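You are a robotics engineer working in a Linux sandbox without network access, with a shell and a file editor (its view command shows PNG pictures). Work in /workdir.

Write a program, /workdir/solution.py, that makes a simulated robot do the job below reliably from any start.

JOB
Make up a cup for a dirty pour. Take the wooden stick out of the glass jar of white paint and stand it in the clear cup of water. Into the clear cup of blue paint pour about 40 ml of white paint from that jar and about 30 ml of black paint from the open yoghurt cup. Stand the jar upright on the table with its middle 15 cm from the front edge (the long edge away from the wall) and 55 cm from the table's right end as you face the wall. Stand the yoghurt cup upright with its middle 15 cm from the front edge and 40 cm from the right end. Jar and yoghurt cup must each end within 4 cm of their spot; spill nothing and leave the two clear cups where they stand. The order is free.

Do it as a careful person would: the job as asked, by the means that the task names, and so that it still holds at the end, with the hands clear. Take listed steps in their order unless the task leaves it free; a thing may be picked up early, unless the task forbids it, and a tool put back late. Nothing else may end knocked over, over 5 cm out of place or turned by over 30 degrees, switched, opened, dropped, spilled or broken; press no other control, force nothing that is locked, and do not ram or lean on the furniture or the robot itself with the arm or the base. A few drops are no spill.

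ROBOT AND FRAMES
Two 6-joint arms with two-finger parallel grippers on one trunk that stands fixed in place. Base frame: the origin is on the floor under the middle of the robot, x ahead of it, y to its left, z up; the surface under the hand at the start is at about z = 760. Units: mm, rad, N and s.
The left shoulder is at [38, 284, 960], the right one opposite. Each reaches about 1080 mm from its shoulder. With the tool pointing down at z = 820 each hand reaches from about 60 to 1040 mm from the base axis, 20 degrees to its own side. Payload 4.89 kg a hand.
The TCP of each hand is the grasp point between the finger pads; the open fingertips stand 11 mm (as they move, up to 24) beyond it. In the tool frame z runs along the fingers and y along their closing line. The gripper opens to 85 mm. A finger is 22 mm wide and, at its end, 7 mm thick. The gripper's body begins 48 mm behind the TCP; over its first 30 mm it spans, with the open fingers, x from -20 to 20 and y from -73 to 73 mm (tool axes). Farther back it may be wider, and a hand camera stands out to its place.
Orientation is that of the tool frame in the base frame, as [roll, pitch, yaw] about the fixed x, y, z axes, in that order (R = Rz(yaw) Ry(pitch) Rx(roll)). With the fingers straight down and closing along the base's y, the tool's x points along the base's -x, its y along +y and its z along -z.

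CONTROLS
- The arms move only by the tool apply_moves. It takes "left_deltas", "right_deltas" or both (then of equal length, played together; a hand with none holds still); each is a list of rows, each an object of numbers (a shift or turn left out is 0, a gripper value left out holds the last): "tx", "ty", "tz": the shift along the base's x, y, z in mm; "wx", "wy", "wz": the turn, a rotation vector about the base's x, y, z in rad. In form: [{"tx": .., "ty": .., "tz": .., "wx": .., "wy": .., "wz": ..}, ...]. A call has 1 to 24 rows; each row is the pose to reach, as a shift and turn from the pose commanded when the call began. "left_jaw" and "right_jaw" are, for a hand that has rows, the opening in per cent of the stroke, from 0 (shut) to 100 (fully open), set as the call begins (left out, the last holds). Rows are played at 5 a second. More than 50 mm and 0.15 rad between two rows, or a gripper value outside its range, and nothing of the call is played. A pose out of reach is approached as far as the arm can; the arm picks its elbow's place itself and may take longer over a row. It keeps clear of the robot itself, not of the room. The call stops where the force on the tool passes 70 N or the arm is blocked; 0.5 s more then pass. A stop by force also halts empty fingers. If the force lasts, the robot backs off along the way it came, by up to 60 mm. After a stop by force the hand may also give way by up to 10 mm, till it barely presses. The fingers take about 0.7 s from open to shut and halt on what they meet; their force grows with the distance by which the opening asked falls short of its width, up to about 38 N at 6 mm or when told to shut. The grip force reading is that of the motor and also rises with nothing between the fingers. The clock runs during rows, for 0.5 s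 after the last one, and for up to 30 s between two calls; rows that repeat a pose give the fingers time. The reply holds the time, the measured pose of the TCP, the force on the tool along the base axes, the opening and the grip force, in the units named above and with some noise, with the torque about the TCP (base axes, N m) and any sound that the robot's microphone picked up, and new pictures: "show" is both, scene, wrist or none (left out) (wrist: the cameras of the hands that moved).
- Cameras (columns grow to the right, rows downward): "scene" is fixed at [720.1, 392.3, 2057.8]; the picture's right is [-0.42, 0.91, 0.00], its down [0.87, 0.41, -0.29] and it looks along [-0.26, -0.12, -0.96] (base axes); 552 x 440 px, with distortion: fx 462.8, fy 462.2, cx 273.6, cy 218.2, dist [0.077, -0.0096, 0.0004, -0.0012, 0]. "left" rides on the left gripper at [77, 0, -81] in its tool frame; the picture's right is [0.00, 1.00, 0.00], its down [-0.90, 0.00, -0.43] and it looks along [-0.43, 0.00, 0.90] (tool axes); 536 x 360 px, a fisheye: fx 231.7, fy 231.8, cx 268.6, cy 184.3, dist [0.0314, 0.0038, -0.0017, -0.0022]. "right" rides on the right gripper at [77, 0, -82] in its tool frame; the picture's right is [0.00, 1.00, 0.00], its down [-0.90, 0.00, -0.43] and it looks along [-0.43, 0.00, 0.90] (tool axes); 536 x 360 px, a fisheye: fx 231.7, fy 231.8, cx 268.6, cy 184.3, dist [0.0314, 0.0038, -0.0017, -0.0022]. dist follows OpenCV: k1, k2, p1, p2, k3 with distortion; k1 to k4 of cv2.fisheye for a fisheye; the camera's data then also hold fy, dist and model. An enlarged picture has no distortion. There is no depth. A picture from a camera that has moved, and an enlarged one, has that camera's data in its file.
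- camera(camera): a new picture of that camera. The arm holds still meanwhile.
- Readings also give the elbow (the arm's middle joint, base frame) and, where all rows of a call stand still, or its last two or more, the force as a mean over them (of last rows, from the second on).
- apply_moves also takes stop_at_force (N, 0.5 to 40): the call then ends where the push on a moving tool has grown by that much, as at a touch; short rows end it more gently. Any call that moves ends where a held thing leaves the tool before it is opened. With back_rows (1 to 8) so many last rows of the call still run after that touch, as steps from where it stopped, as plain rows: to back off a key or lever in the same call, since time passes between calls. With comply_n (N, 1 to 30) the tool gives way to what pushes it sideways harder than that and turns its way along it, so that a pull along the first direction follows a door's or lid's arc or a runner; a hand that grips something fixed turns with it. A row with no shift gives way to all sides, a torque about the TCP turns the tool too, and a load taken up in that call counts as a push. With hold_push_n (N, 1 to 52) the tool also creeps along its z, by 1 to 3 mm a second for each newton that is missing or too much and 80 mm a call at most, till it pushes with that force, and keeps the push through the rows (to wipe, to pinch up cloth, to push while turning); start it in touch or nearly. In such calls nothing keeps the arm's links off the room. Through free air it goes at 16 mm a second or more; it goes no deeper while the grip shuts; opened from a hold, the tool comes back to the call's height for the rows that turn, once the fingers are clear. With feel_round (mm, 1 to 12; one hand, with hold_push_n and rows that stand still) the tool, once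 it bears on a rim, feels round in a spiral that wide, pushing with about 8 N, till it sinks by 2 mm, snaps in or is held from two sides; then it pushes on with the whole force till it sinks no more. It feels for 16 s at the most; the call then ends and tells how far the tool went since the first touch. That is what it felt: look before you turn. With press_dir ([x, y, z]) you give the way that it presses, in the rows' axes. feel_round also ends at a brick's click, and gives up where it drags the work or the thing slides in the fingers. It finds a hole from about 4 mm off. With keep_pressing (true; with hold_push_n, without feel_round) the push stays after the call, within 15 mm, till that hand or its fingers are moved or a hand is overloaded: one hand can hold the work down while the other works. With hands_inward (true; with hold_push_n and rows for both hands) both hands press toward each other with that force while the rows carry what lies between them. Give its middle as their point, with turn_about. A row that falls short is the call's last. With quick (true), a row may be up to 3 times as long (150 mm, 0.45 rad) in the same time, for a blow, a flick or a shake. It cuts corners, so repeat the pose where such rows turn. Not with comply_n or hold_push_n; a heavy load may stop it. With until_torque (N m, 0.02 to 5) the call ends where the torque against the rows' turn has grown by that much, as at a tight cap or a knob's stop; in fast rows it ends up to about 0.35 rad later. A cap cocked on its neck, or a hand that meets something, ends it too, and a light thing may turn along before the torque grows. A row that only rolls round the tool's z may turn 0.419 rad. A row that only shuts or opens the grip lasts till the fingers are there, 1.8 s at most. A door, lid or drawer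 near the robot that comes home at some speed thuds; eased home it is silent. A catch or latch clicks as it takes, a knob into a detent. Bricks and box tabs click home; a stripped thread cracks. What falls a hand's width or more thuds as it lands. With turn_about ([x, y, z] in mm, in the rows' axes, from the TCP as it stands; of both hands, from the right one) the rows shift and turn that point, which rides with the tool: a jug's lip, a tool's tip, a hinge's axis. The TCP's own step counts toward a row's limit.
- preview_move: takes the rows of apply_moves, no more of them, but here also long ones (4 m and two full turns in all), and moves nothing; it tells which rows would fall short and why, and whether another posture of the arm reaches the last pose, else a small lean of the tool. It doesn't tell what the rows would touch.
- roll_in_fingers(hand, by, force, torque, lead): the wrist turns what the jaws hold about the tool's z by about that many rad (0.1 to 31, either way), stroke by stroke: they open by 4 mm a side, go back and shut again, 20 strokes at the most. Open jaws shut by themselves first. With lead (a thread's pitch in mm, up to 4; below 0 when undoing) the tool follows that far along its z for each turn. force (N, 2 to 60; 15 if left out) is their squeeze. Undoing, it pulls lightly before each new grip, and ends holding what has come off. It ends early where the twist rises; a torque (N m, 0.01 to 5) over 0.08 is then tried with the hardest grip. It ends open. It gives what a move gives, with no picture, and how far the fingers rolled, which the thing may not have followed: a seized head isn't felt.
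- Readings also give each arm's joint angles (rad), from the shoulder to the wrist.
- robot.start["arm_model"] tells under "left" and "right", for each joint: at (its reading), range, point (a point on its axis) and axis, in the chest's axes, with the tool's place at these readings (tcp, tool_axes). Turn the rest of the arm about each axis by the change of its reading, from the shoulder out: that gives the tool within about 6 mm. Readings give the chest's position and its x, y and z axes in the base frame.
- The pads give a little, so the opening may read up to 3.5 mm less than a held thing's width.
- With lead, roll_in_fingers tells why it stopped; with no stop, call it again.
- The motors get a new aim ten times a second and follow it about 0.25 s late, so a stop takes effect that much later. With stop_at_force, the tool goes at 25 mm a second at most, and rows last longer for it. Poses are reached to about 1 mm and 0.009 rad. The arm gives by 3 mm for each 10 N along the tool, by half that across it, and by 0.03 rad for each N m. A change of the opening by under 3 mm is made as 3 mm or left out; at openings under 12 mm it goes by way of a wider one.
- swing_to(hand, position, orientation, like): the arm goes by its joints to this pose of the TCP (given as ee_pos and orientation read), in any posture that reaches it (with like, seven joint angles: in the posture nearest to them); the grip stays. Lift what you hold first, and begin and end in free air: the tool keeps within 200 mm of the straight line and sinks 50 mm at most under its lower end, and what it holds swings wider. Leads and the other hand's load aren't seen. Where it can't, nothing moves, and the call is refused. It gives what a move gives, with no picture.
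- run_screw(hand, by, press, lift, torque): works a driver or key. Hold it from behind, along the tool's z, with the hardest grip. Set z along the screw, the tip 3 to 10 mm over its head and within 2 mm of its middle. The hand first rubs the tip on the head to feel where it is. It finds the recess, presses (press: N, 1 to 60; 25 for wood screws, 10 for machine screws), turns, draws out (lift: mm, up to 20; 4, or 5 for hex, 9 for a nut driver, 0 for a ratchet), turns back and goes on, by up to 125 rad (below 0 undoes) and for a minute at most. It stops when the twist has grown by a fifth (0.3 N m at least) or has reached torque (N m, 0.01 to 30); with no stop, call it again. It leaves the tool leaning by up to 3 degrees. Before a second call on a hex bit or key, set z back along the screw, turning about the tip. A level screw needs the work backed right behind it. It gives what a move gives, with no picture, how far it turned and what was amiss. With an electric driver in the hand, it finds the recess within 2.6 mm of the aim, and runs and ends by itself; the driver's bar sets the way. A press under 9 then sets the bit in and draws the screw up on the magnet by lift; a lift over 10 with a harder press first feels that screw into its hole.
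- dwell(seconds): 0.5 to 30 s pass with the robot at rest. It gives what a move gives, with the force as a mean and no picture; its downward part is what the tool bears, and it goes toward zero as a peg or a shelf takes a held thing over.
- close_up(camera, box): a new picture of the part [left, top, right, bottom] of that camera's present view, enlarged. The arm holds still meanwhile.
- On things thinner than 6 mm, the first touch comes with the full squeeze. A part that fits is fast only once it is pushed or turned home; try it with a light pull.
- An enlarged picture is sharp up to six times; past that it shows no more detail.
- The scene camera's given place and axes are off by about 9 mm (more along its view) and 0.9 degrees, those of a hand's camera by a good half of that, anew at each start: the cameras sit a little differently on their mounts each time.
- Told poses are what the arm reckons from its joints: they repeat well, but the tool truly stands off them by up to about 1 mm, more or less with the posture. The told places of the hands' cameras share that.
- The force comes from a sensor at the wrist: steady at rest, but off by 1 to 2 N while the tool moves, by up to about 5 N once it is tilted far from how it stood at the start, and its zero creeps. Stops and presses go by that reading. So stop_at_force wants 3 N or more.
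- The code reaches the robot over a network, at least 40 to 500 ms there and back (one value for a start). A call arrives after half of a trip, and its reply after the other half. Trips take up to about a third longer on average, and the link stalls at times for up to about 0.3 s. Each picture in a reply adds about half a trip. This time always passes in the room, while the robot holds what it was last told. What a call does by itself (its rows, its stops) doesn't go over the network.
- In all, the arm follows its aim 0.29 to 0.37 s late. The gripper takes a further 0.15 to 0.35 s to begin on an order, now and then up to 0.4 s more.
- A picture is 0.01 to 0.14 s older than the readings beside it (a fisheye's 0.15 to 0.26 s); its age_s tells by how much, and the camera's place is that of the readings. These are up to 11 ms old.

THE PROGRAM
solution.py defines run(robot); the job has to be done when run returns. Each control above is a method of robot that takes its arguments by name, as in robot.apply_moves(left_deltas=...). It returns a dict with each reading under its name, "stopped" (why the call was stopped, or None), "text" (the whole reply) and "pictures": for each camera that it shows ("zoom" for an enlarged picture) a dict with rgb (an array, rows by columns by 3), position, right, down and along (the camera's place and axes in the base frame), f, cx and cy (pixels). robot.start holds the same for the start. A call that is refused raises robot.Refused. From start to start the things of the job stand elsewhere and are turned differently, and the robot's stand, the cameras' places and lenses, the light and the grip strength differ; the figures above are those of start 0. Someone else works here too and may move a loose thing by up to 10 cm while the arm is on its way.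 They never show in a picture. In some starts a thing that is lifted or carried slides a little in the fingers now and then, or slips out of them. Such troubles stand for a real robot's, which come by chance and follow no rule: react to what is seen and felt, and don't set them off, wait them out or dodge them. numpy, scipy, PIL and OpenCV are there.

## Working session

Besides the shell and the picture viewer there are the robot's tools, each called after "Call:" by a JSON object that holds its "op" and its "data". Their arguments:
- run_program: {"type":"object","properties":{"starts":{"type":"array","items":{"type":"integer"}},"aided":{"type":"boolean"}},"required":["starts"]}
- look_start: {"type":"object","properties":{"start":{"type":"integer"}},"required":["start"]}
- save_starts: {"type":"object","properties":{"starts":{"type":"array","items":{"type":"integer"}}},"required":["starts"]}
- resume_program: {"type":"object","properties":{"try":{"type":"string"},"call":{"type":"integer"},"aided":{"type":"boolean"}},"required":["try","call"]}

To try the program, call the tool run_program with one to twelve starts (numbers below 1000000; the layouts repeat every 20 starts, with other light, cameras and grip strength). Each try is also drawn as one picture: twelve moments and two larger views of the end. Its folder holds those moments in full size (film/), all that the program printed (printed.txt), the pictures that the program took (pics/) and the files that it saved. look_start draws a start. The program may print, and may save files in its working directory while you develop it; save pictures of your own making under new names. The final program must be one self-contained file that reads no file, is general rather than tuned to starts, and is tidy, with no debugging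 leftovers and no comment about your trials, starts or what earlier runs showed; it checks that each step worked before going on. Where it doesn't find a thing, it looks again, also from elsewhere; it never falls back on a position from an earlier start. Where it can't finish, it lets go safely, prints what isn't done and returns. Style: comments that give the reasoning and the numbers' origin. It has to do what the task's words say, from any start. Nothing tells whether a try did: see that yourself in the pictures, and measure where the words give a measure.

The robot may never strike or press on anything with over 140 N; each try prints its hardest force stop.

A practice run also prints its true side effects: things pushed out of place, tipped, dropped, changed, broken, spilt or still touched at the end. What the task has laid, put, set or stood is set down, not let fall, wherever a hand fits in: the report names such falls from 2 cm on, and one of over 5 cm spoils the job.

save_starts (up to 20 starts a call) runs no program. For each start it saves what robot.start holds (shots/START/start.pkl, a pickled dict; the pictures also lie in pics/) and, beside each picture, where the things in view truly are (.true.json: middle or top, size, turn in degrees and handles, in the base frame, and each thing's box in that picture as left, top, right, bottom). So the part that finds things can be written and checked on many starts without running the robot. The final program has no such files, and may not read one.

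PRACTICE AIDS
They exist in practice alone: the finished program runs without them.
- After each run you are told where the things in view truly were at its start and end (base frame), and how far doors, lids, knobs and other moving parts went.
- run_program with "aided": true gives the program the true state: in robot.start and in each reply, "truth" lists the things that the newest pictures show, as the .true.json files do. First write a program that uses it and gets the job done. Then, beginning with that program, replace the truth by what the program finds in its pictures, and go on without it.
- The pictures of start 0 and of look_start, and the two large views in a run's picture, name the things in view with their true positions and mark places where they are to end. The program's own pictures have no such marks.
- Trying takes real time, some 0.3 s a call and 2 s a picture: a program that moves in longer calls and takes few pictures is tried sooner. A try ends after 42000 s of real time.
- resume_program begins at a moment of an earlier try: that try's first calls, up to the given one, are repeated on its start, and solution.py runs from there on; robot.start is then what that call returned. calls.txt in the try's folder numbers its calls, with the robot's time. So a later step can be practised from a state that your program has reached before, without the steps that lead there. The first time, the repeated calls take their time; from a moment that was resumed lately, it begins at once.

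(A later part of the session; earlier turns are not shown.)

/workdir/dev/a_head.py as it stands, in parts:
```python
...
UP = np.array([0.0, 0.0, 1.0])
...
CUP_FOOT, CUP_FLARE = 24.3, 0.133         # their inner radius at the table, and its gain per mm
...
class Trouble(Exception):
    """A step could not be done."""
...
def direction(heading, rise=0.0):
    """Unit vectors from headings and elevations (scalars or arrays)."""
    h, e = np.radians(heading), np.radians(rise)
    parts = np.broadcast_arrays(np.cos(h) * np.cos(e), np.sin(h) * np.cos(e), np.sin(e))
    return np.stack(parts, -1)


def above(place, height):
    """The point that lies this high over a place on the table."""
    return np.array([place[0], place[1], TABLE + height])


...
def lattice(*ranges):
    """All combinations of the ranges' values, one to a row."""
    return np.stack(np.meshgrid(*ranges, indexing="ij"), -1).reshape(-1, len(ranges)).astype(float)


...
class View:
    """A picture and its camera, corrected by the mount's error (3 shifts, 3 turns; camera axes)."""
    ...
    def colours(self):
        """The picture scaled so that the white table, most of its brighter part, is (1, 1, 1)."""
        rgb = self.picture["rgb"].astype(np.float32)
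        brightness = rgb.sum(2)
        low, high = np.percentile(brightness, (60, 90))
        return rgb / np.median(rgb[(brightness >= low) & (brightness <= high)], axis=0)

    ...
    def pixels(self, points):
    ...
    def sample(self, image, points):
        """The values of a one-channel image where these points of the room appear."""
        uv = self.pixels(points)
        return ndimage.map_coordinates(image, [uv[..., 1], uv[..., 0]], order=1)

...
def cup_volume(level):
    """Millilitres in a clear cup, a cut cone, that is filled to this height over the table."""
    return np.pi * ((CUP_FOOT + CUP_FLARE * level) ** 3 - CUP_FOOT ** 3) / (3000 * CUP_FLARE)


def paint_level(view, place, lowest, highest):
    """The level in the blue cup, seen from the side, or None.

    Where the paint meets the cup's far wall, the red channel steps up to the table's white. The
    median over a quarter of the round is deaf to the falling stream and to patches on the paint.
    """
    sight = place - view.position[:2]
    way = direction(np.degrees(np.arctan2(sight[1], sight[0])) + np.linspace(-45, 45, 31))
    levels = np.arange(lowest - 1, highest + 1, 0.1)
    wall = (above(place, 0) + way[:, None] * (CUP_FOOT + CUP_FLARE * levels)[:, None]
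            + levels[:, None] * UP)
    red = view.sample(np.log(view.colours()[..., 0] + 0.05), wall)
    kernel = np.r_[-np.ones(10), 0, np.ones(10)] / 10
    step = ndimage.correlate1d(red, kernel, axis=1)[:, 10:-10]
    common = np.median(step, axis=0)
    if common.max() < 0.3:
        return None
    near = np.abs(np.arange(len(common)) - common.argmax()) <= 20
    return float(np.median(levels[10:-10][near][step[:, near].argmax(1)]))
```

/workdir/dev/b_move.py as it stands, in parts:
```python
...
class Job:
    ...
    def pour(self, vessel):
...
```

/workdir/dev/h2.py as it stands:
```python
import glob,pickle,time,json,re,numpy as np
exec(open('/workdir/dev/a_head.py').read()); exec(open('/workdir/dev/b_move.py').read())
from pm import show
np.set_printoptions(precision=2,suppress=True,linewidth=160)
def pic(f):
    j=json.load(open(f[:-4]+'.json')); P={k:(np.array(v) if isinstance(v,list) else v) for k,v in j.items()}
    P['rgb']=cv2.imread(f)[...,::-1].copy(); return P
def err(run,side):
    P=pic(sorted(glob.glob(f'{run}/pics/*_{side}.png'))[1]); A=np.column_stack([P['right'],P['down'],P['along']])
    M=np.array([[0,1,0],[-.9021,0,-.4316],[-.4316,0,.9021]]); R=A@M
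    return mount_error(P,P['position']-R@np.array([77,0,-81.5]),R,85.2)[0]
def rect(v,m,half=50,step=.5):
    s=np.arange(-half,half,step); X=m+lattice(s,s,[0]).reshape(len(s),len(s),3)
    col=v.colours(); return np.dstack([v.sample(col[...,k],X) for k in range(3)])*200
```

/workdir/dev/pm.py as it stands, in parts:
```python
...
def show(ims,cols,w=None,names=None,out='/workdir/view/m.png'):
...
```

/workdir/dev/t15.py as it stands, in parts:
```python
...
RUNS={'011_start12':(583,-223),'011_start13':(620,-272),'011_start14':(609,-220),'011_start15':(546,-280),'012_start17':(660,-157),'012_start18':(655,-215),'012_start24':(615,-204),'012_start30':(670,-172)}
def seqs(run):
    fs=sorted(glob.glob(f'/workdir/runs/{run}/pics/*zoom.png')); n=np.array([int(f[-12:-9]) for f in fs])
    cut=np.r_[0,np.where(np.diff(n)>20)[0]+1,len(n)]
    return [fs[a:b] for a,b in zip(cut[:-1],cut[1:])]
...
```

View /workdir/view/m.png

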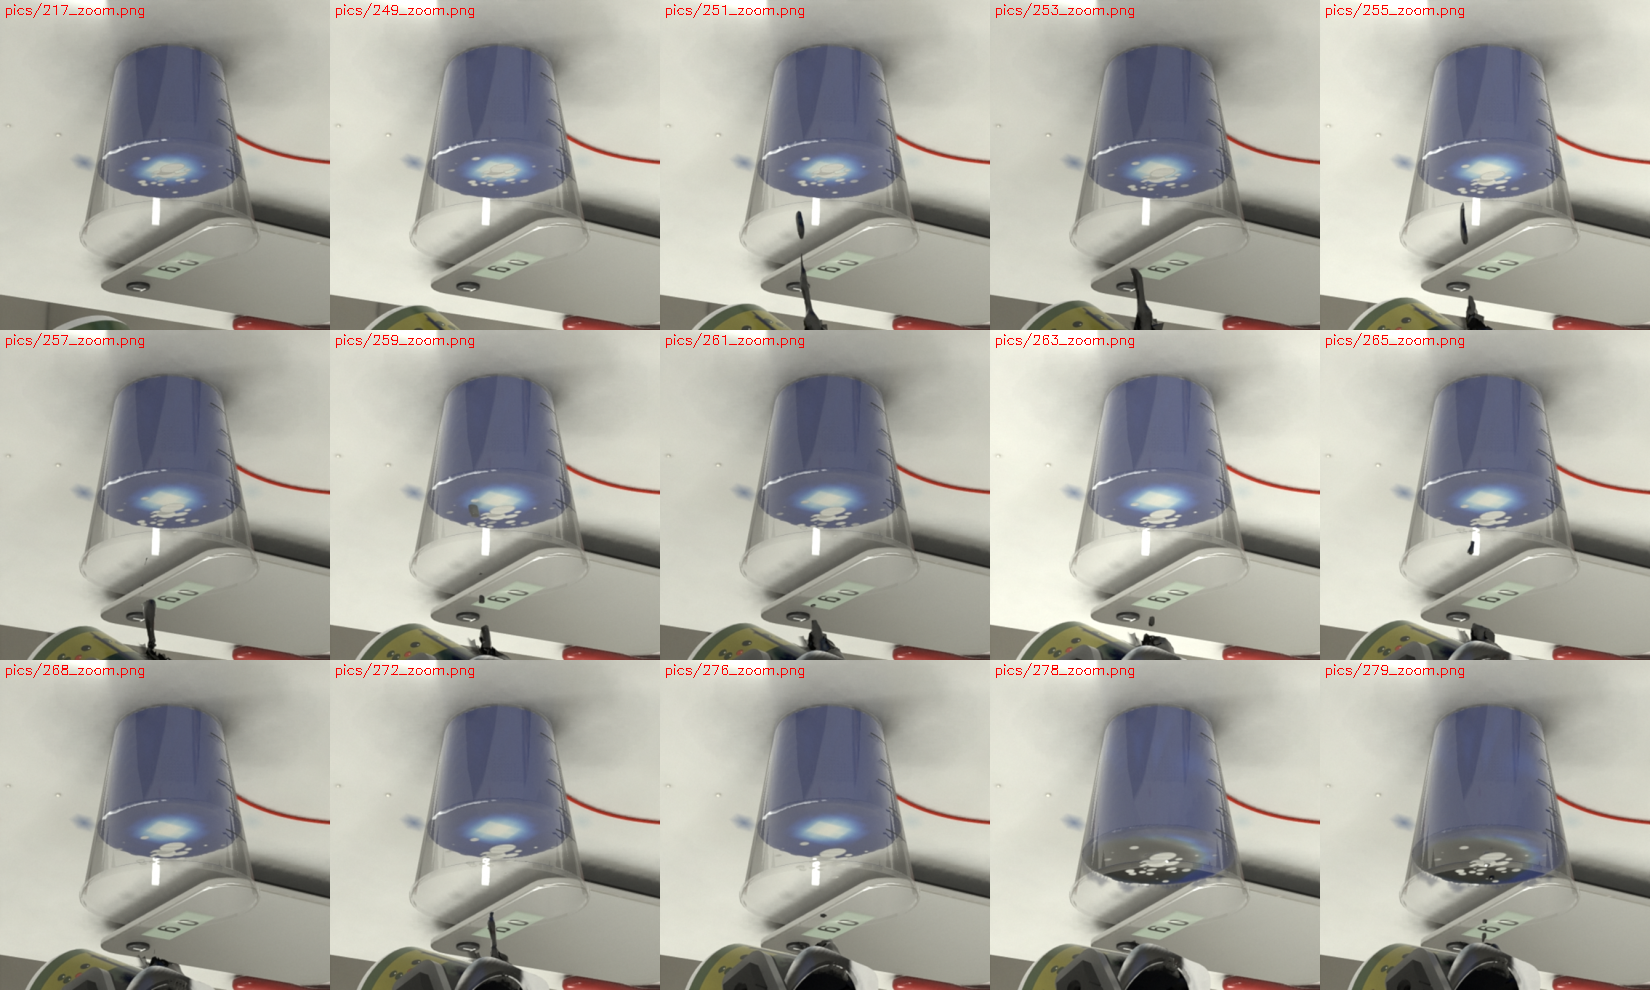

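```bash
cd /workdir/dev && sed -n '/^close jar/,/^close yog/p' ../runs/012_start24/dbg.txt | cut -c1-105 | tail -32 && python3 - <<'EOF'
a=open('a_head.py').read()
i=a.index('def paint_level(')
a=a[:i]+'''class Gauge:
    """Follows the level in the blue cup through enlarged views from one place at its side.

    There are two signs of it: the line where the paint meets the cup's far wall, and the patches
    of white that float on it after the first pour. The line can stand still for many seconds while
    black paint runs in; the patches rise at once.
    """

    def __init__(self, view, place):
        sight = place - view.position[:2]
        self.heading = np.degrees(np.arctan2(sight[1], sight[0]))
        # The line comes out level only if the cup's middle is right to 1 across the line of sight.
        middles = above(place, 0) + np.arange(-10, 10.1, 0.5)[:, None] * direction(self.heading + 90)
        lines = [self.wall_line(view, middle, np.arange(12, 72, 0.1)) for middle in middles]
        best = int(np.argmax([sure for _, sure in lines]))
        self.middle, (self.level, sure) = middles[best], lines[best]
        dbg('gauge', self.middle[:2] - place, round(self.level, 1), round(sure, 2))  #DBG
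        if sure < 0.4:
            raise Trouble("the level in the blue cup could not be read")
        grid = lattice(np.arange(-24, 24, 0.4), np.arange(-24, 24, 0.4), [0])
        self.surface = self.middle + grid[np.linalg.norm(grid, axis=1) < 24]
        self.pattern = view.sample(self.detail(view), self.surface + self.level * UP)
        self.has_patches = self.pattern.std() > 0.03
        dbg('patches', round(self.pattern.std(), 3))  #DBG

    @staticmethod
    def redness(view):
        """Both blue and black paint are dark in the red channel; the table and white are not."""
        return np.log(view.colours()[..., 0] + 0.05)

    def detail(self, view):
        """Sharp edges only, which leaves out the soft stain where the white went under."""
        red = self.redness(view)
        return cv2.GaussianBlur(red, (0, 0), 1) - cv2.GaussianBlur(red, (0, 0), 3)

    def wall_line(self, view, middle, levels):
        """The likeliest of the levels, and the share of the far wall that shows a step there."""
        way = direction(self.heading + np.linspace(-55, 55, 37))
        wall = middle + way[:, None] * (CUP_FOOT + CUP_FLARE * levels)[:, None] + levels[:, None] * UP
        kernel = np.r_[-np.ones(10), 0, np.ones(10)] / 10
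        step = ndimage.correlate1d(view.sample(self.redness(view), wall), kernel, axis=1)
        share = np.clip(step / 0.7, 0, 1).mean(0)
        near = np.abs(levels - levels[share.argmax()]) <= 2  # ripples are up to 2 high
        return float(np.median(levels[near][step[:, near].argmax(1)])), share.max()

    def patch_level(self, view, levels):
        """The likeliest of the levels for the patches, and how well they match there."""
        detail = self.detail(view)
        match = [np.corrcoef(self.pattern, view.sample(detail, self.surface + level * UP))[0, 1]
                 for level in levels]
        return float(levels[np.argmax(match)]), max(match)

    def update(self, view):
        """Read the level from a new view. False if it shows neither sign."""
        line, line_sure = self.wall_line(view, self.middle, self.level + np.arange(-4, 14, 0.1))
        signs = [line] if line_sure > 0.25 else []
        if self.has_patches:
            level, match = self.patch_level(view, self.level + np.arange(-1.5, 5, 0.1))
            signs += [level] if match > 0.25 else []
            self.last = (line, line_sure, level, match)  #DBG
        else: self.last = (line, line_sure, 0, 0)  #DBG
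        if signs:
            self.level = max(np.mean(signs), max(signs) - 0.5)
        return bool(signs)
'''
open('a_head.py','w').write(a)
EOF
cat > t17.py <<'EOF'
from t15 import *
import sys
def dbg(*a): print(*a,end=' ')
for which in map(int,sys.argv[1]):
  for run,c in RUNS.items():
    e=err('/workdir/runs/'+run,'left'); S=seqs(run)[which]; c=np.array(c,float)
    V=[View(pic(f),e) for f in S]; print(run[-2:],end=' '); t=time.time(); G=Gauge(V[0],c); t=time.time()-t; v0=cup_volume(G.level); out=[]; t2=time.time()
    for v in V[1:]:
        G.update(v); l,ls,p,pm=G.last
        if out or abs(cup_volume(G.level)-v0)>1: out.append(f'{cup_volume(G.level)-v0:.0f}[{cup_volume(l)-v0:.0f}:{ls*10:.0f}'+(f' {cup_volume(p)-v0:.0f}:{pm*10:.0f}]' if p else ']'))
    print(f'{t:.1f}s {(time.time()-t2)/len(V):.2f}s\n   ',*out)
EOF
python3 t17.py 10
```

```text
STOP 66.9 [523.4 159.5 903.8] stopped in row 10 (right hand): the force on the tool changed by as much as
stick length 140.79999999999995
close cup of water [525.6 160.5] 0.77
stick [ -5.7 -32.5 262.1  55.8  45.7] 1.09
close jar [793.5  90.2] 0.98
approach (50, 49) 21.631638462231948
still jar [1.2 0.3] 0.99
at [ 0.3 -0.2 -1.5] 0.58
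grip 64.3 40.0
pour 65 110
hold [-1.4 -3.6 -2.4] 0.63 63.6 total -3.8 -2.4 pitch 55.8
here cup of blue paint [-0.2  0.2] 0.54
hold [-0.2 -1.1  1.5] 0.63 63.6 total -5.1 -1.0 pitch 58.0
ready [ 0.4 -0.9] 0.96
still cup of blue paint [-0.3  0.3] 0.95
level 32.59999999999992
  t 159.9 tilt 55.5 level 34.20 ml 4.2 flow 2.3 op 63.6
  t 161.6 tilt 57.0 level 36.70 ml 10.8 flow 3.9 op 63.6
  t 163.2 tilt 58.5 level 38.60 ml 15.9 flow 3.2 op 63.6
  t 165.0 tilt 60.0 level 40.60 ml 21.4 flow 3.1 op 63.6
  t 166.8 tilt 61.5 level 43.10 ml 28.4 flow 3.9 op 63.6
  t 168.6 tilt 62.2 level 44.60 ml 32.7 flow 2.4 op 63.6
  t 170.3 tilt 62.8 level 45.70 ml 35.8 flow 1.9 op 63.6
  t 172.0 tilt 63.1 level 47.00 ml 39.6 flow 2.2 op 63.6
  settled 48.00000000000125 42.57773074952878
approach (70, np.float64(57.97804191230204)) 113.68134346754155
hold [-0.9 -2.  -2.2] 0.58 62.9 total -6.9 -3.6 pitch 61.1
STOP 196.9 [478.6  -1.7 818.8] stopped in row 9 (right hand): the force on the tool changed by as much as
touch True [ 0.4 -0.3  3.2]
close jar [471.2 -14.3] 0.78
close yoghurt cup [902.1  64.2] 0.94
close jar [471.4 -14.4] 0.7
12 0.7s 0.09s
    2[1:5 4:5] 7[6:7 8:6] 9[7:8 11:5] 12[11:6 13:5] 14[12:6 15:7] 15[15:8 15:6] 19[18:6 19:6] 20[19:8 22:6] 23[21:6 25:7] 24[22:9 25:7] 27[25:7 28:5] 27[27:9 27:7] 26[27:8 25:7] 26[27:8 25:7]
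13 0.6s 0.09s
    2[0:6 3:10] 5[0:6 6:9] 13[8:4 14:6] 14[14:6 15:8] 15[15:7 15:8] 18[17:7 19:8] 19[19:7 19:8] 20[19:7 22:8] 24[22:7 25:7] 24[23:6 25:8] 27[26:7 28:7] 27[26:7 28:8] 26[26:7 26:8] 26[26:7 26:8]
14 0.6s 0.09s
    2[3:5 0:7] 5[4:6 7:6] 8[6:6 9:6] 8[7:7 9:5] 12[11:7 14:5] 15[14:5 16:6] 17[15:7 19:6] 20[19:7 21:6] 22[22:7 21:5] 25[23:8 26:6] 25[23:5 26:6] 28[27:8 29:5] 28[27:8 29:6] 27[26:8 27:6] 27[27:7 27:6]
15 0.6s 0.09s
    3[0:6 4:7] 6[0:6 8:7] 9[0:6 11:6] 13[1:6 14:5] 19[18:6 20:7] 22[21:6 23:7] 23[22:8 23:6] 26[25:5 27:7] 26[26:8 26:7] 29[26:8 30:6] 29[29:7 30:6] 30[30:9 30:6] 32[30:7 33:7] 30[31:7 30:7] 30[30:7 30:7]
17 0.6s 0.09s
    2[0:8 3:10] 4[0:8 5:9] 6[-0:8 7:9] 9[-0:7 10:7] 9[0:6 11:7] 14[0:7 16:7] 18[43:1 18:5] 20[42:1 20:5] 26[25:7 28:5] 25[26:8 25:7]
18 0.6s 0.09s
    1[0:7 2:10] 3[0:7 5:9] 3[0:7 5:9] 7[-0:7 9:8] 10[0:6 12:7] 13[0:6 14:6] 17[3:2 17:6] 17[38:1 17:6]
24 0.7s 0.09s
    4[-0:7 6:5] 8[-0:7 10:5] 11[-0:6 12:4] 15[0:4 17:3] 18[8:3 19:3] 22[19:8 24:6] 24[20:8 26:6] 24[22:6 26:6] 25[23:9 26:6] 28[24:8 30:6] 28[27:9 30:5] 33[27:8 35:5] 33[28:7 34:5] 35[28:6 36:5] 35[30:8 36:5] 34[32:6 35:5]
30 0.6s 0.10s
    5[0:7 6:8] 9[0:7 11:7] 12[0:6 14:6] 17[2:2 17:5] 19[39:1 19:4] 23[40:1 23:4] 23[39:2 25:2] 23[40:1 27:1] 23[40:1 22:1] 23[40:1 22:1] 23[40:1 34:1] 23[40:1 35:1] 39[39:7 19:1] 42[39:8 44:6]
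12 0.6s 0.01s
    -3[-3:6] 4[4:6] 7[7:7] 11[11:6] 17[17:7] 22[22:6] 27[27:6] 28[28:7] 32[32:7] 32[32:6] 36[36:6] 36[36:5] 36[36:5]
13 0.7s 0.01s
    -3[-3:7] 4[4:7] 8[8:6] 12[12:5] 21[21:7] 25[25:5] 29[29:6] 32[32:7] 35[35:7] 36[36:5] 36[36:6] 36[36:6]
14 0.6s 0.01s
    4[4:6] 7[7:7] 13[13:5] 20[20:5] 24[24:7] 28[28:7] 32[32:6] 35[35:7] 36[36:6] 35[35:5] 35[35:5]
15 0.7s 0.01s
    3[3:7] 11[11:6] 19[19:6] 24[24:7] 28[28:8] 31[31:7] 28[28:6] 28[28:6] 28[28:6] 35[35:6] 35[35:7] 36[36:5] 36[36:5] 36[36:5]
17 0.5s 0.01s
    -3[-3:7] 0[0:6] 7[7:6] 10[10:7] 16[16:5] 23[23:5] 28[28:7] 31[31:7] 35[35:8] 38[38:7] 39[39:7]
18 0.6s 0.01s
    4[4:6] 7[7:5] 11[11:6] 20[20:6] 24[24:6] 28[28:6] 33[33:5] 34[34:6] 38[38:5] 38[38:6] 43[43:5]
24 0.6s 0.09s
    -1[-3:7 0:6] 0[0:6 -0:6] 3[4:6 0:4] 9[11:6 0:4] 15[15:4 23:1] 21[21:7 28:1] 33[28:7 34:3] 33[33:5 34:2] 35[36:6 34:3] 40[40:6 34:2] 43[43:6 45:2]
30 0.6s 0.01s
    4[4:6] 8[8:6] 10[10:6] 17[17:5] 21[21:7] 24[24:6] 28[28:6] 31[31:6] 34[34:7] 38[38:7] 41[41:7] 42[42:6]
```

```bash
cd /workdir/dev && cat > t18.py <<'EOF'
from t15 import *
def dbg(*a): pass
ims=[]
for run,c in RUNS.items():
    e=err('/workdir/runs/'+run,'left'); S=seqs(run)[0]; c=np.array(c,float)
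    V=[View(pic(f),e) for f in S]; G=Gauge(V[0],c); L=[G.level]
    for v in V[1:]: G.update(v); L.append(G.level)
    for k in (0,-1):
        way=direction(G.heading-np.linspace(-70,70,340)); lv=round(L[k])+np.arange(6,-6,-.08)
        W=G.middle+way[None]*(CUP_FOOT+CUP_FLARE*lv)[:,None,None]+lv[:,None,None]*UP
        col=V[k].colours(); im=np.dstack([V[k].sample(col[...,j],W) for j in range(3)])*200
        im=np.ascontiguousarray(np.clip(im,0,255).astype(np.uint8)); y=int((lv[0]-L[k])/.08)
        cv2.line(im,(0,y),(25,y),(255,0,0),1); cv2.line(im,(160,y),(180,y),(255,0,0),1); cv2.line(im,(315,y),(340,y),(255,0,0),1)
        cv2.putText(im,f'{run[-2:]} {L[k]:.1f}',(3,12),0,.45,(255,0,0),1); ims.append(cv2.copyMakeBorder(im,2,2,2,2,0))
show(ims,4)
EOF
python3 t18.py
```

```text
(no output)
```

View /workdir/view/m.png

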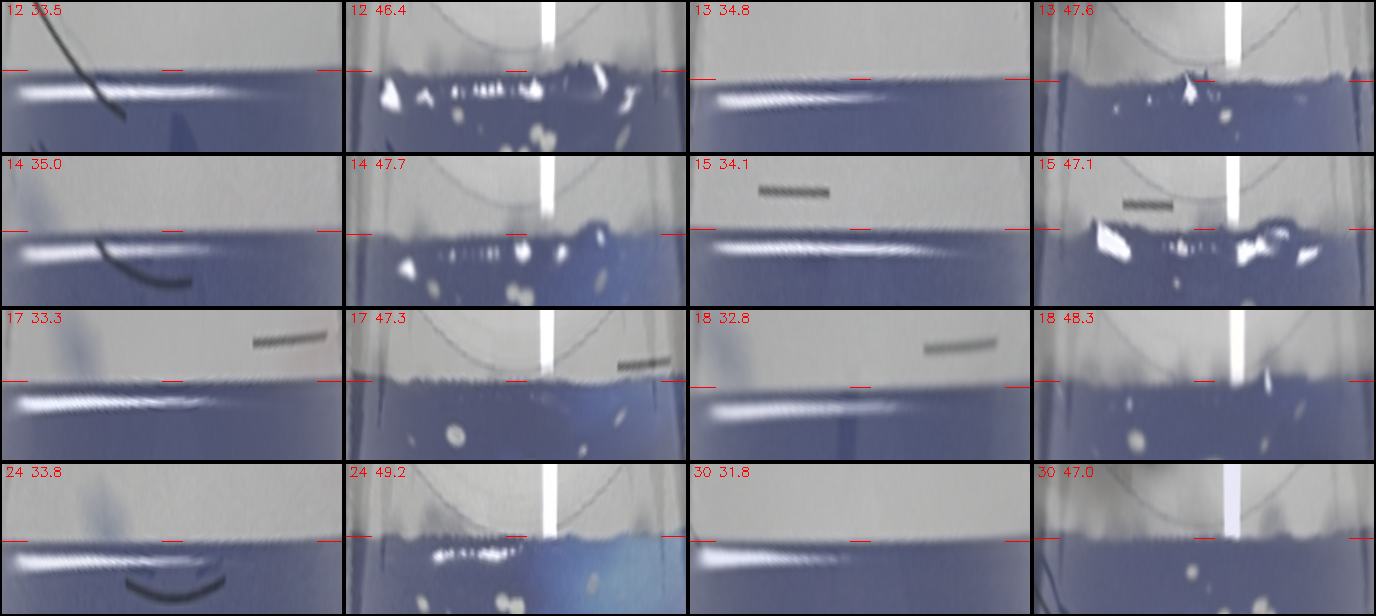

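```bash
cd /workdir/dev && cat > t19.py <<'EOF'
from t15 import *
def dbg(*a): pass
for run in ('011_start15','012_start17','012_start18','012_start24','012_start30','011_start12'):
    c=np.array(RUNS[run],float); e=err('/workdir/runs/'+run,'left'); S=seqs(run)[1]
    V=[View(pic(f),e) for f in S]; G=Gauge(V[0],c); L0=G.level; v0=cup_volume(L0)
    r0=G.redness(V[0]); bg=ndimage.grey_opening(cv2.GaussianBlur(r0,(0,0),1),size=(17,17))
    dark=np.clip((-0.35-bg)/.25,0,1)
    Ls=L0+np.arange(-1,16,.1); P=[G.surface+L*UP for L in Ls]
    UV=[V[0].pixels(p) for p in P]
    smp=lambda im,uv: ndimage.map_coordinates(im,[uv[:,1],uv[:,0]],order=1)
    W=np.array([smp(dark,uv) for uv in UV]); W=W*smp(dark,UV[10])
    near=((G.surface-G.middle)@direction(G.heading))<4
    print(run)
    for name in ('plain','near','dark'):
        out=[]
        for v in V[12:]:
            D=G.detail(v); X=np.array([smp(D,uv) for uv in UV]); p=G.pattern
            w={'plain':np.ones_like(W),'near':np.ones_like(W)*near,'dark':W}[name]
            m=(w*X*p).sum(1)/np.sqrt((w*X*X).sum(1)*(w*p*p).sum(1)+1e-9)
            k=m.argmax(); far=np.abs(Ls-Ls[k])>1.2; far&=(Ls>Ls[k]-1.5)&(Ls<Ls[k]+5)
            if out or k>13: out.append(f'{cup_volume(Ls[k])-v0:.0f}:{m[k]*10:.0f}/{m[far].max()*10 if far.any() else 0:.0f}')
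        print('  ',name,*out[:16])
EOF
python3 t19.py
```

```text
011_start15
   plain 4:7/1 8:7/0 11:6/0 14:5/0 20:7/1 23:7/1 23:6/1 26:7/1 26:7/1 30:6/0 30:6/0 30:6/1 34:6/1 30:6/1 30:6/1
   near 4:9/1 8:8/1 11:7/1 13:7/1 20:7/1 23:7/0 23:7/2 26:7/1 26:7/1 30:6/1 30:7/0 30:6/1 33:6/1 30:6/1 30:6/1
   dark 4:7/1 8:7/0 11:6/1 14:6/0 20:8/1 23:8/0 23:6/2 26:7/1 26:8/1 30:7/1 30:7/0 30:7/2 33:7/1 30:8/1 30:8/1
012_start17
   plain 3:10/1 5:9/1 7:9/1 10:7/0 10:7/0 15:7/1 18:5/0 20:5/0 27:5/1 25:7/1
   near 3:10/0 5:9/0 7:9/0 10:8/0 10:8/0 15:7/0 18:7/0 20:7/0 27:7/1 24:7/1
   dark 3:10/1 5:9/1 7:9/1 10:8/0 10:8/0 15:8/1 18:7/1 20:7/0 27:8/1 25:8/1
012_start18
   plain 2:10/1 4:9/0 5:9/1 9:8/0 11:7/1 14:6/1 17:6/1 17:6/1
   near 2:9/1 4:9/1 4:9/1 9:7/1 11:6/1 14:6/1 17:6/1 17:6/1
   dark 2:10/2 4:9/2 5:9/2 9:8/1 11:7/1 14:7/1 17:7/1 17:7/1
012_start24
   plain 6:5/1 9:5/1 12:4/0 0:3/2 19:3/1 24:6/1 26:6/1 26:6/0 26:6/0 30:6/1 30:5/1 35:5/1 34:5/1 36:5/0 36:5/0 35:5/1
   near 18:3/1 23:4/1 25:4/0 25:4/1 25:4/1 -0:4/1 0:4/1 33:4/1 0:4/1 35:4/1 0:5/2 34:4/1
   dark 6:6/2 10:6/2 12:6/1 17:5/1 19:5/1 23:8/0 25:7/0 25:7/0 25:7/0 29:6/1 29:5/1 33:5/1 33:4/1 35:4/2 35:4/1 34:4/2
012_start30
   plain 7:8/1 11:7/1 14:6/1 17:5/-0 20:4/1 23:4/1 25:2/1 27:1/0 -3:1/1 -3:1/1 0:2/1 0:2/1 44:6/-1 44:6/-1
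   near 7:7/1 11:6/0 14:4/0 17:4/1 0:3/1 0:4/1 0:4/1 0:4/1 0:4/1 0:4/1 0:4/1 0:4/1 42:4/-0 42:3/0
   dark 7:9/2 11:8/2 14:8/1 17:7/1 20:7/1 23:7/1 25:5/1 27:5/1 30:5/1 30:5/1 34:6/1 36:6/1 42:5/-0 42:5/-0
011_start12
   plain 3:5/1 7:6/-0 10:5/0 12:5/1 15:7/0 14:6/0 19:6/2 22:6/0 24:6/1 24:6/1 27:5/1 27:7/0 25:7/1 25:7/0
   near 7:5/1 -1:2/2 12:4/1 14:4/1 14:4/0 18:5/1 21:4/1 24:4/1 24:4/1 26:4/0 26:5/1 24:5/0 24:5/0
   dark 3:5/1 7:5/1 10:5/1 12:5/1 15:7/0 14:5/0 19:6/1 21:5/1 24:6/0 24:6/0 26:4/0 26:6/0 25:7/0 25:7/0
```

```bash
cd /workdir/dev && cat > t20.py <<'EOF'
from t15 import *
ims=[];N=[]
for run in ('012_start18','012_start24','011_start12'):
    P=f'/workdir/runs/{run}/pics/'; S=seqs(run)[0]; a=int(S[0][-12:-9]); b=int(S[-1][-12:-9])
    R=sorted(glob.glob(P+'*_right.png')); pre=[f for f in R if int(f[-13:-10])<a]; post=[f for f in R if int(f[-13:-10])>b][0]
    pre=pre[-6:] if run[2]=='2' else pre[-5:]
    for f in (pre[0],pre[1],pre[3],post): ims.append(cv2.resize(cv2.imread(f)[165:355,173:363,::-1],(310,310),interpolation=cv2.INTER_CUBIC)); N.append(f[-26:])
    ims.append(cv2.resize(cv2.imread(S[17])[::-1,::-1,::-1][:270,270:],(310,310))); N.append('tilt 51')
show(ims,5,names=N)
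EOF
python3 t20.py
```

```text
(no output)
```

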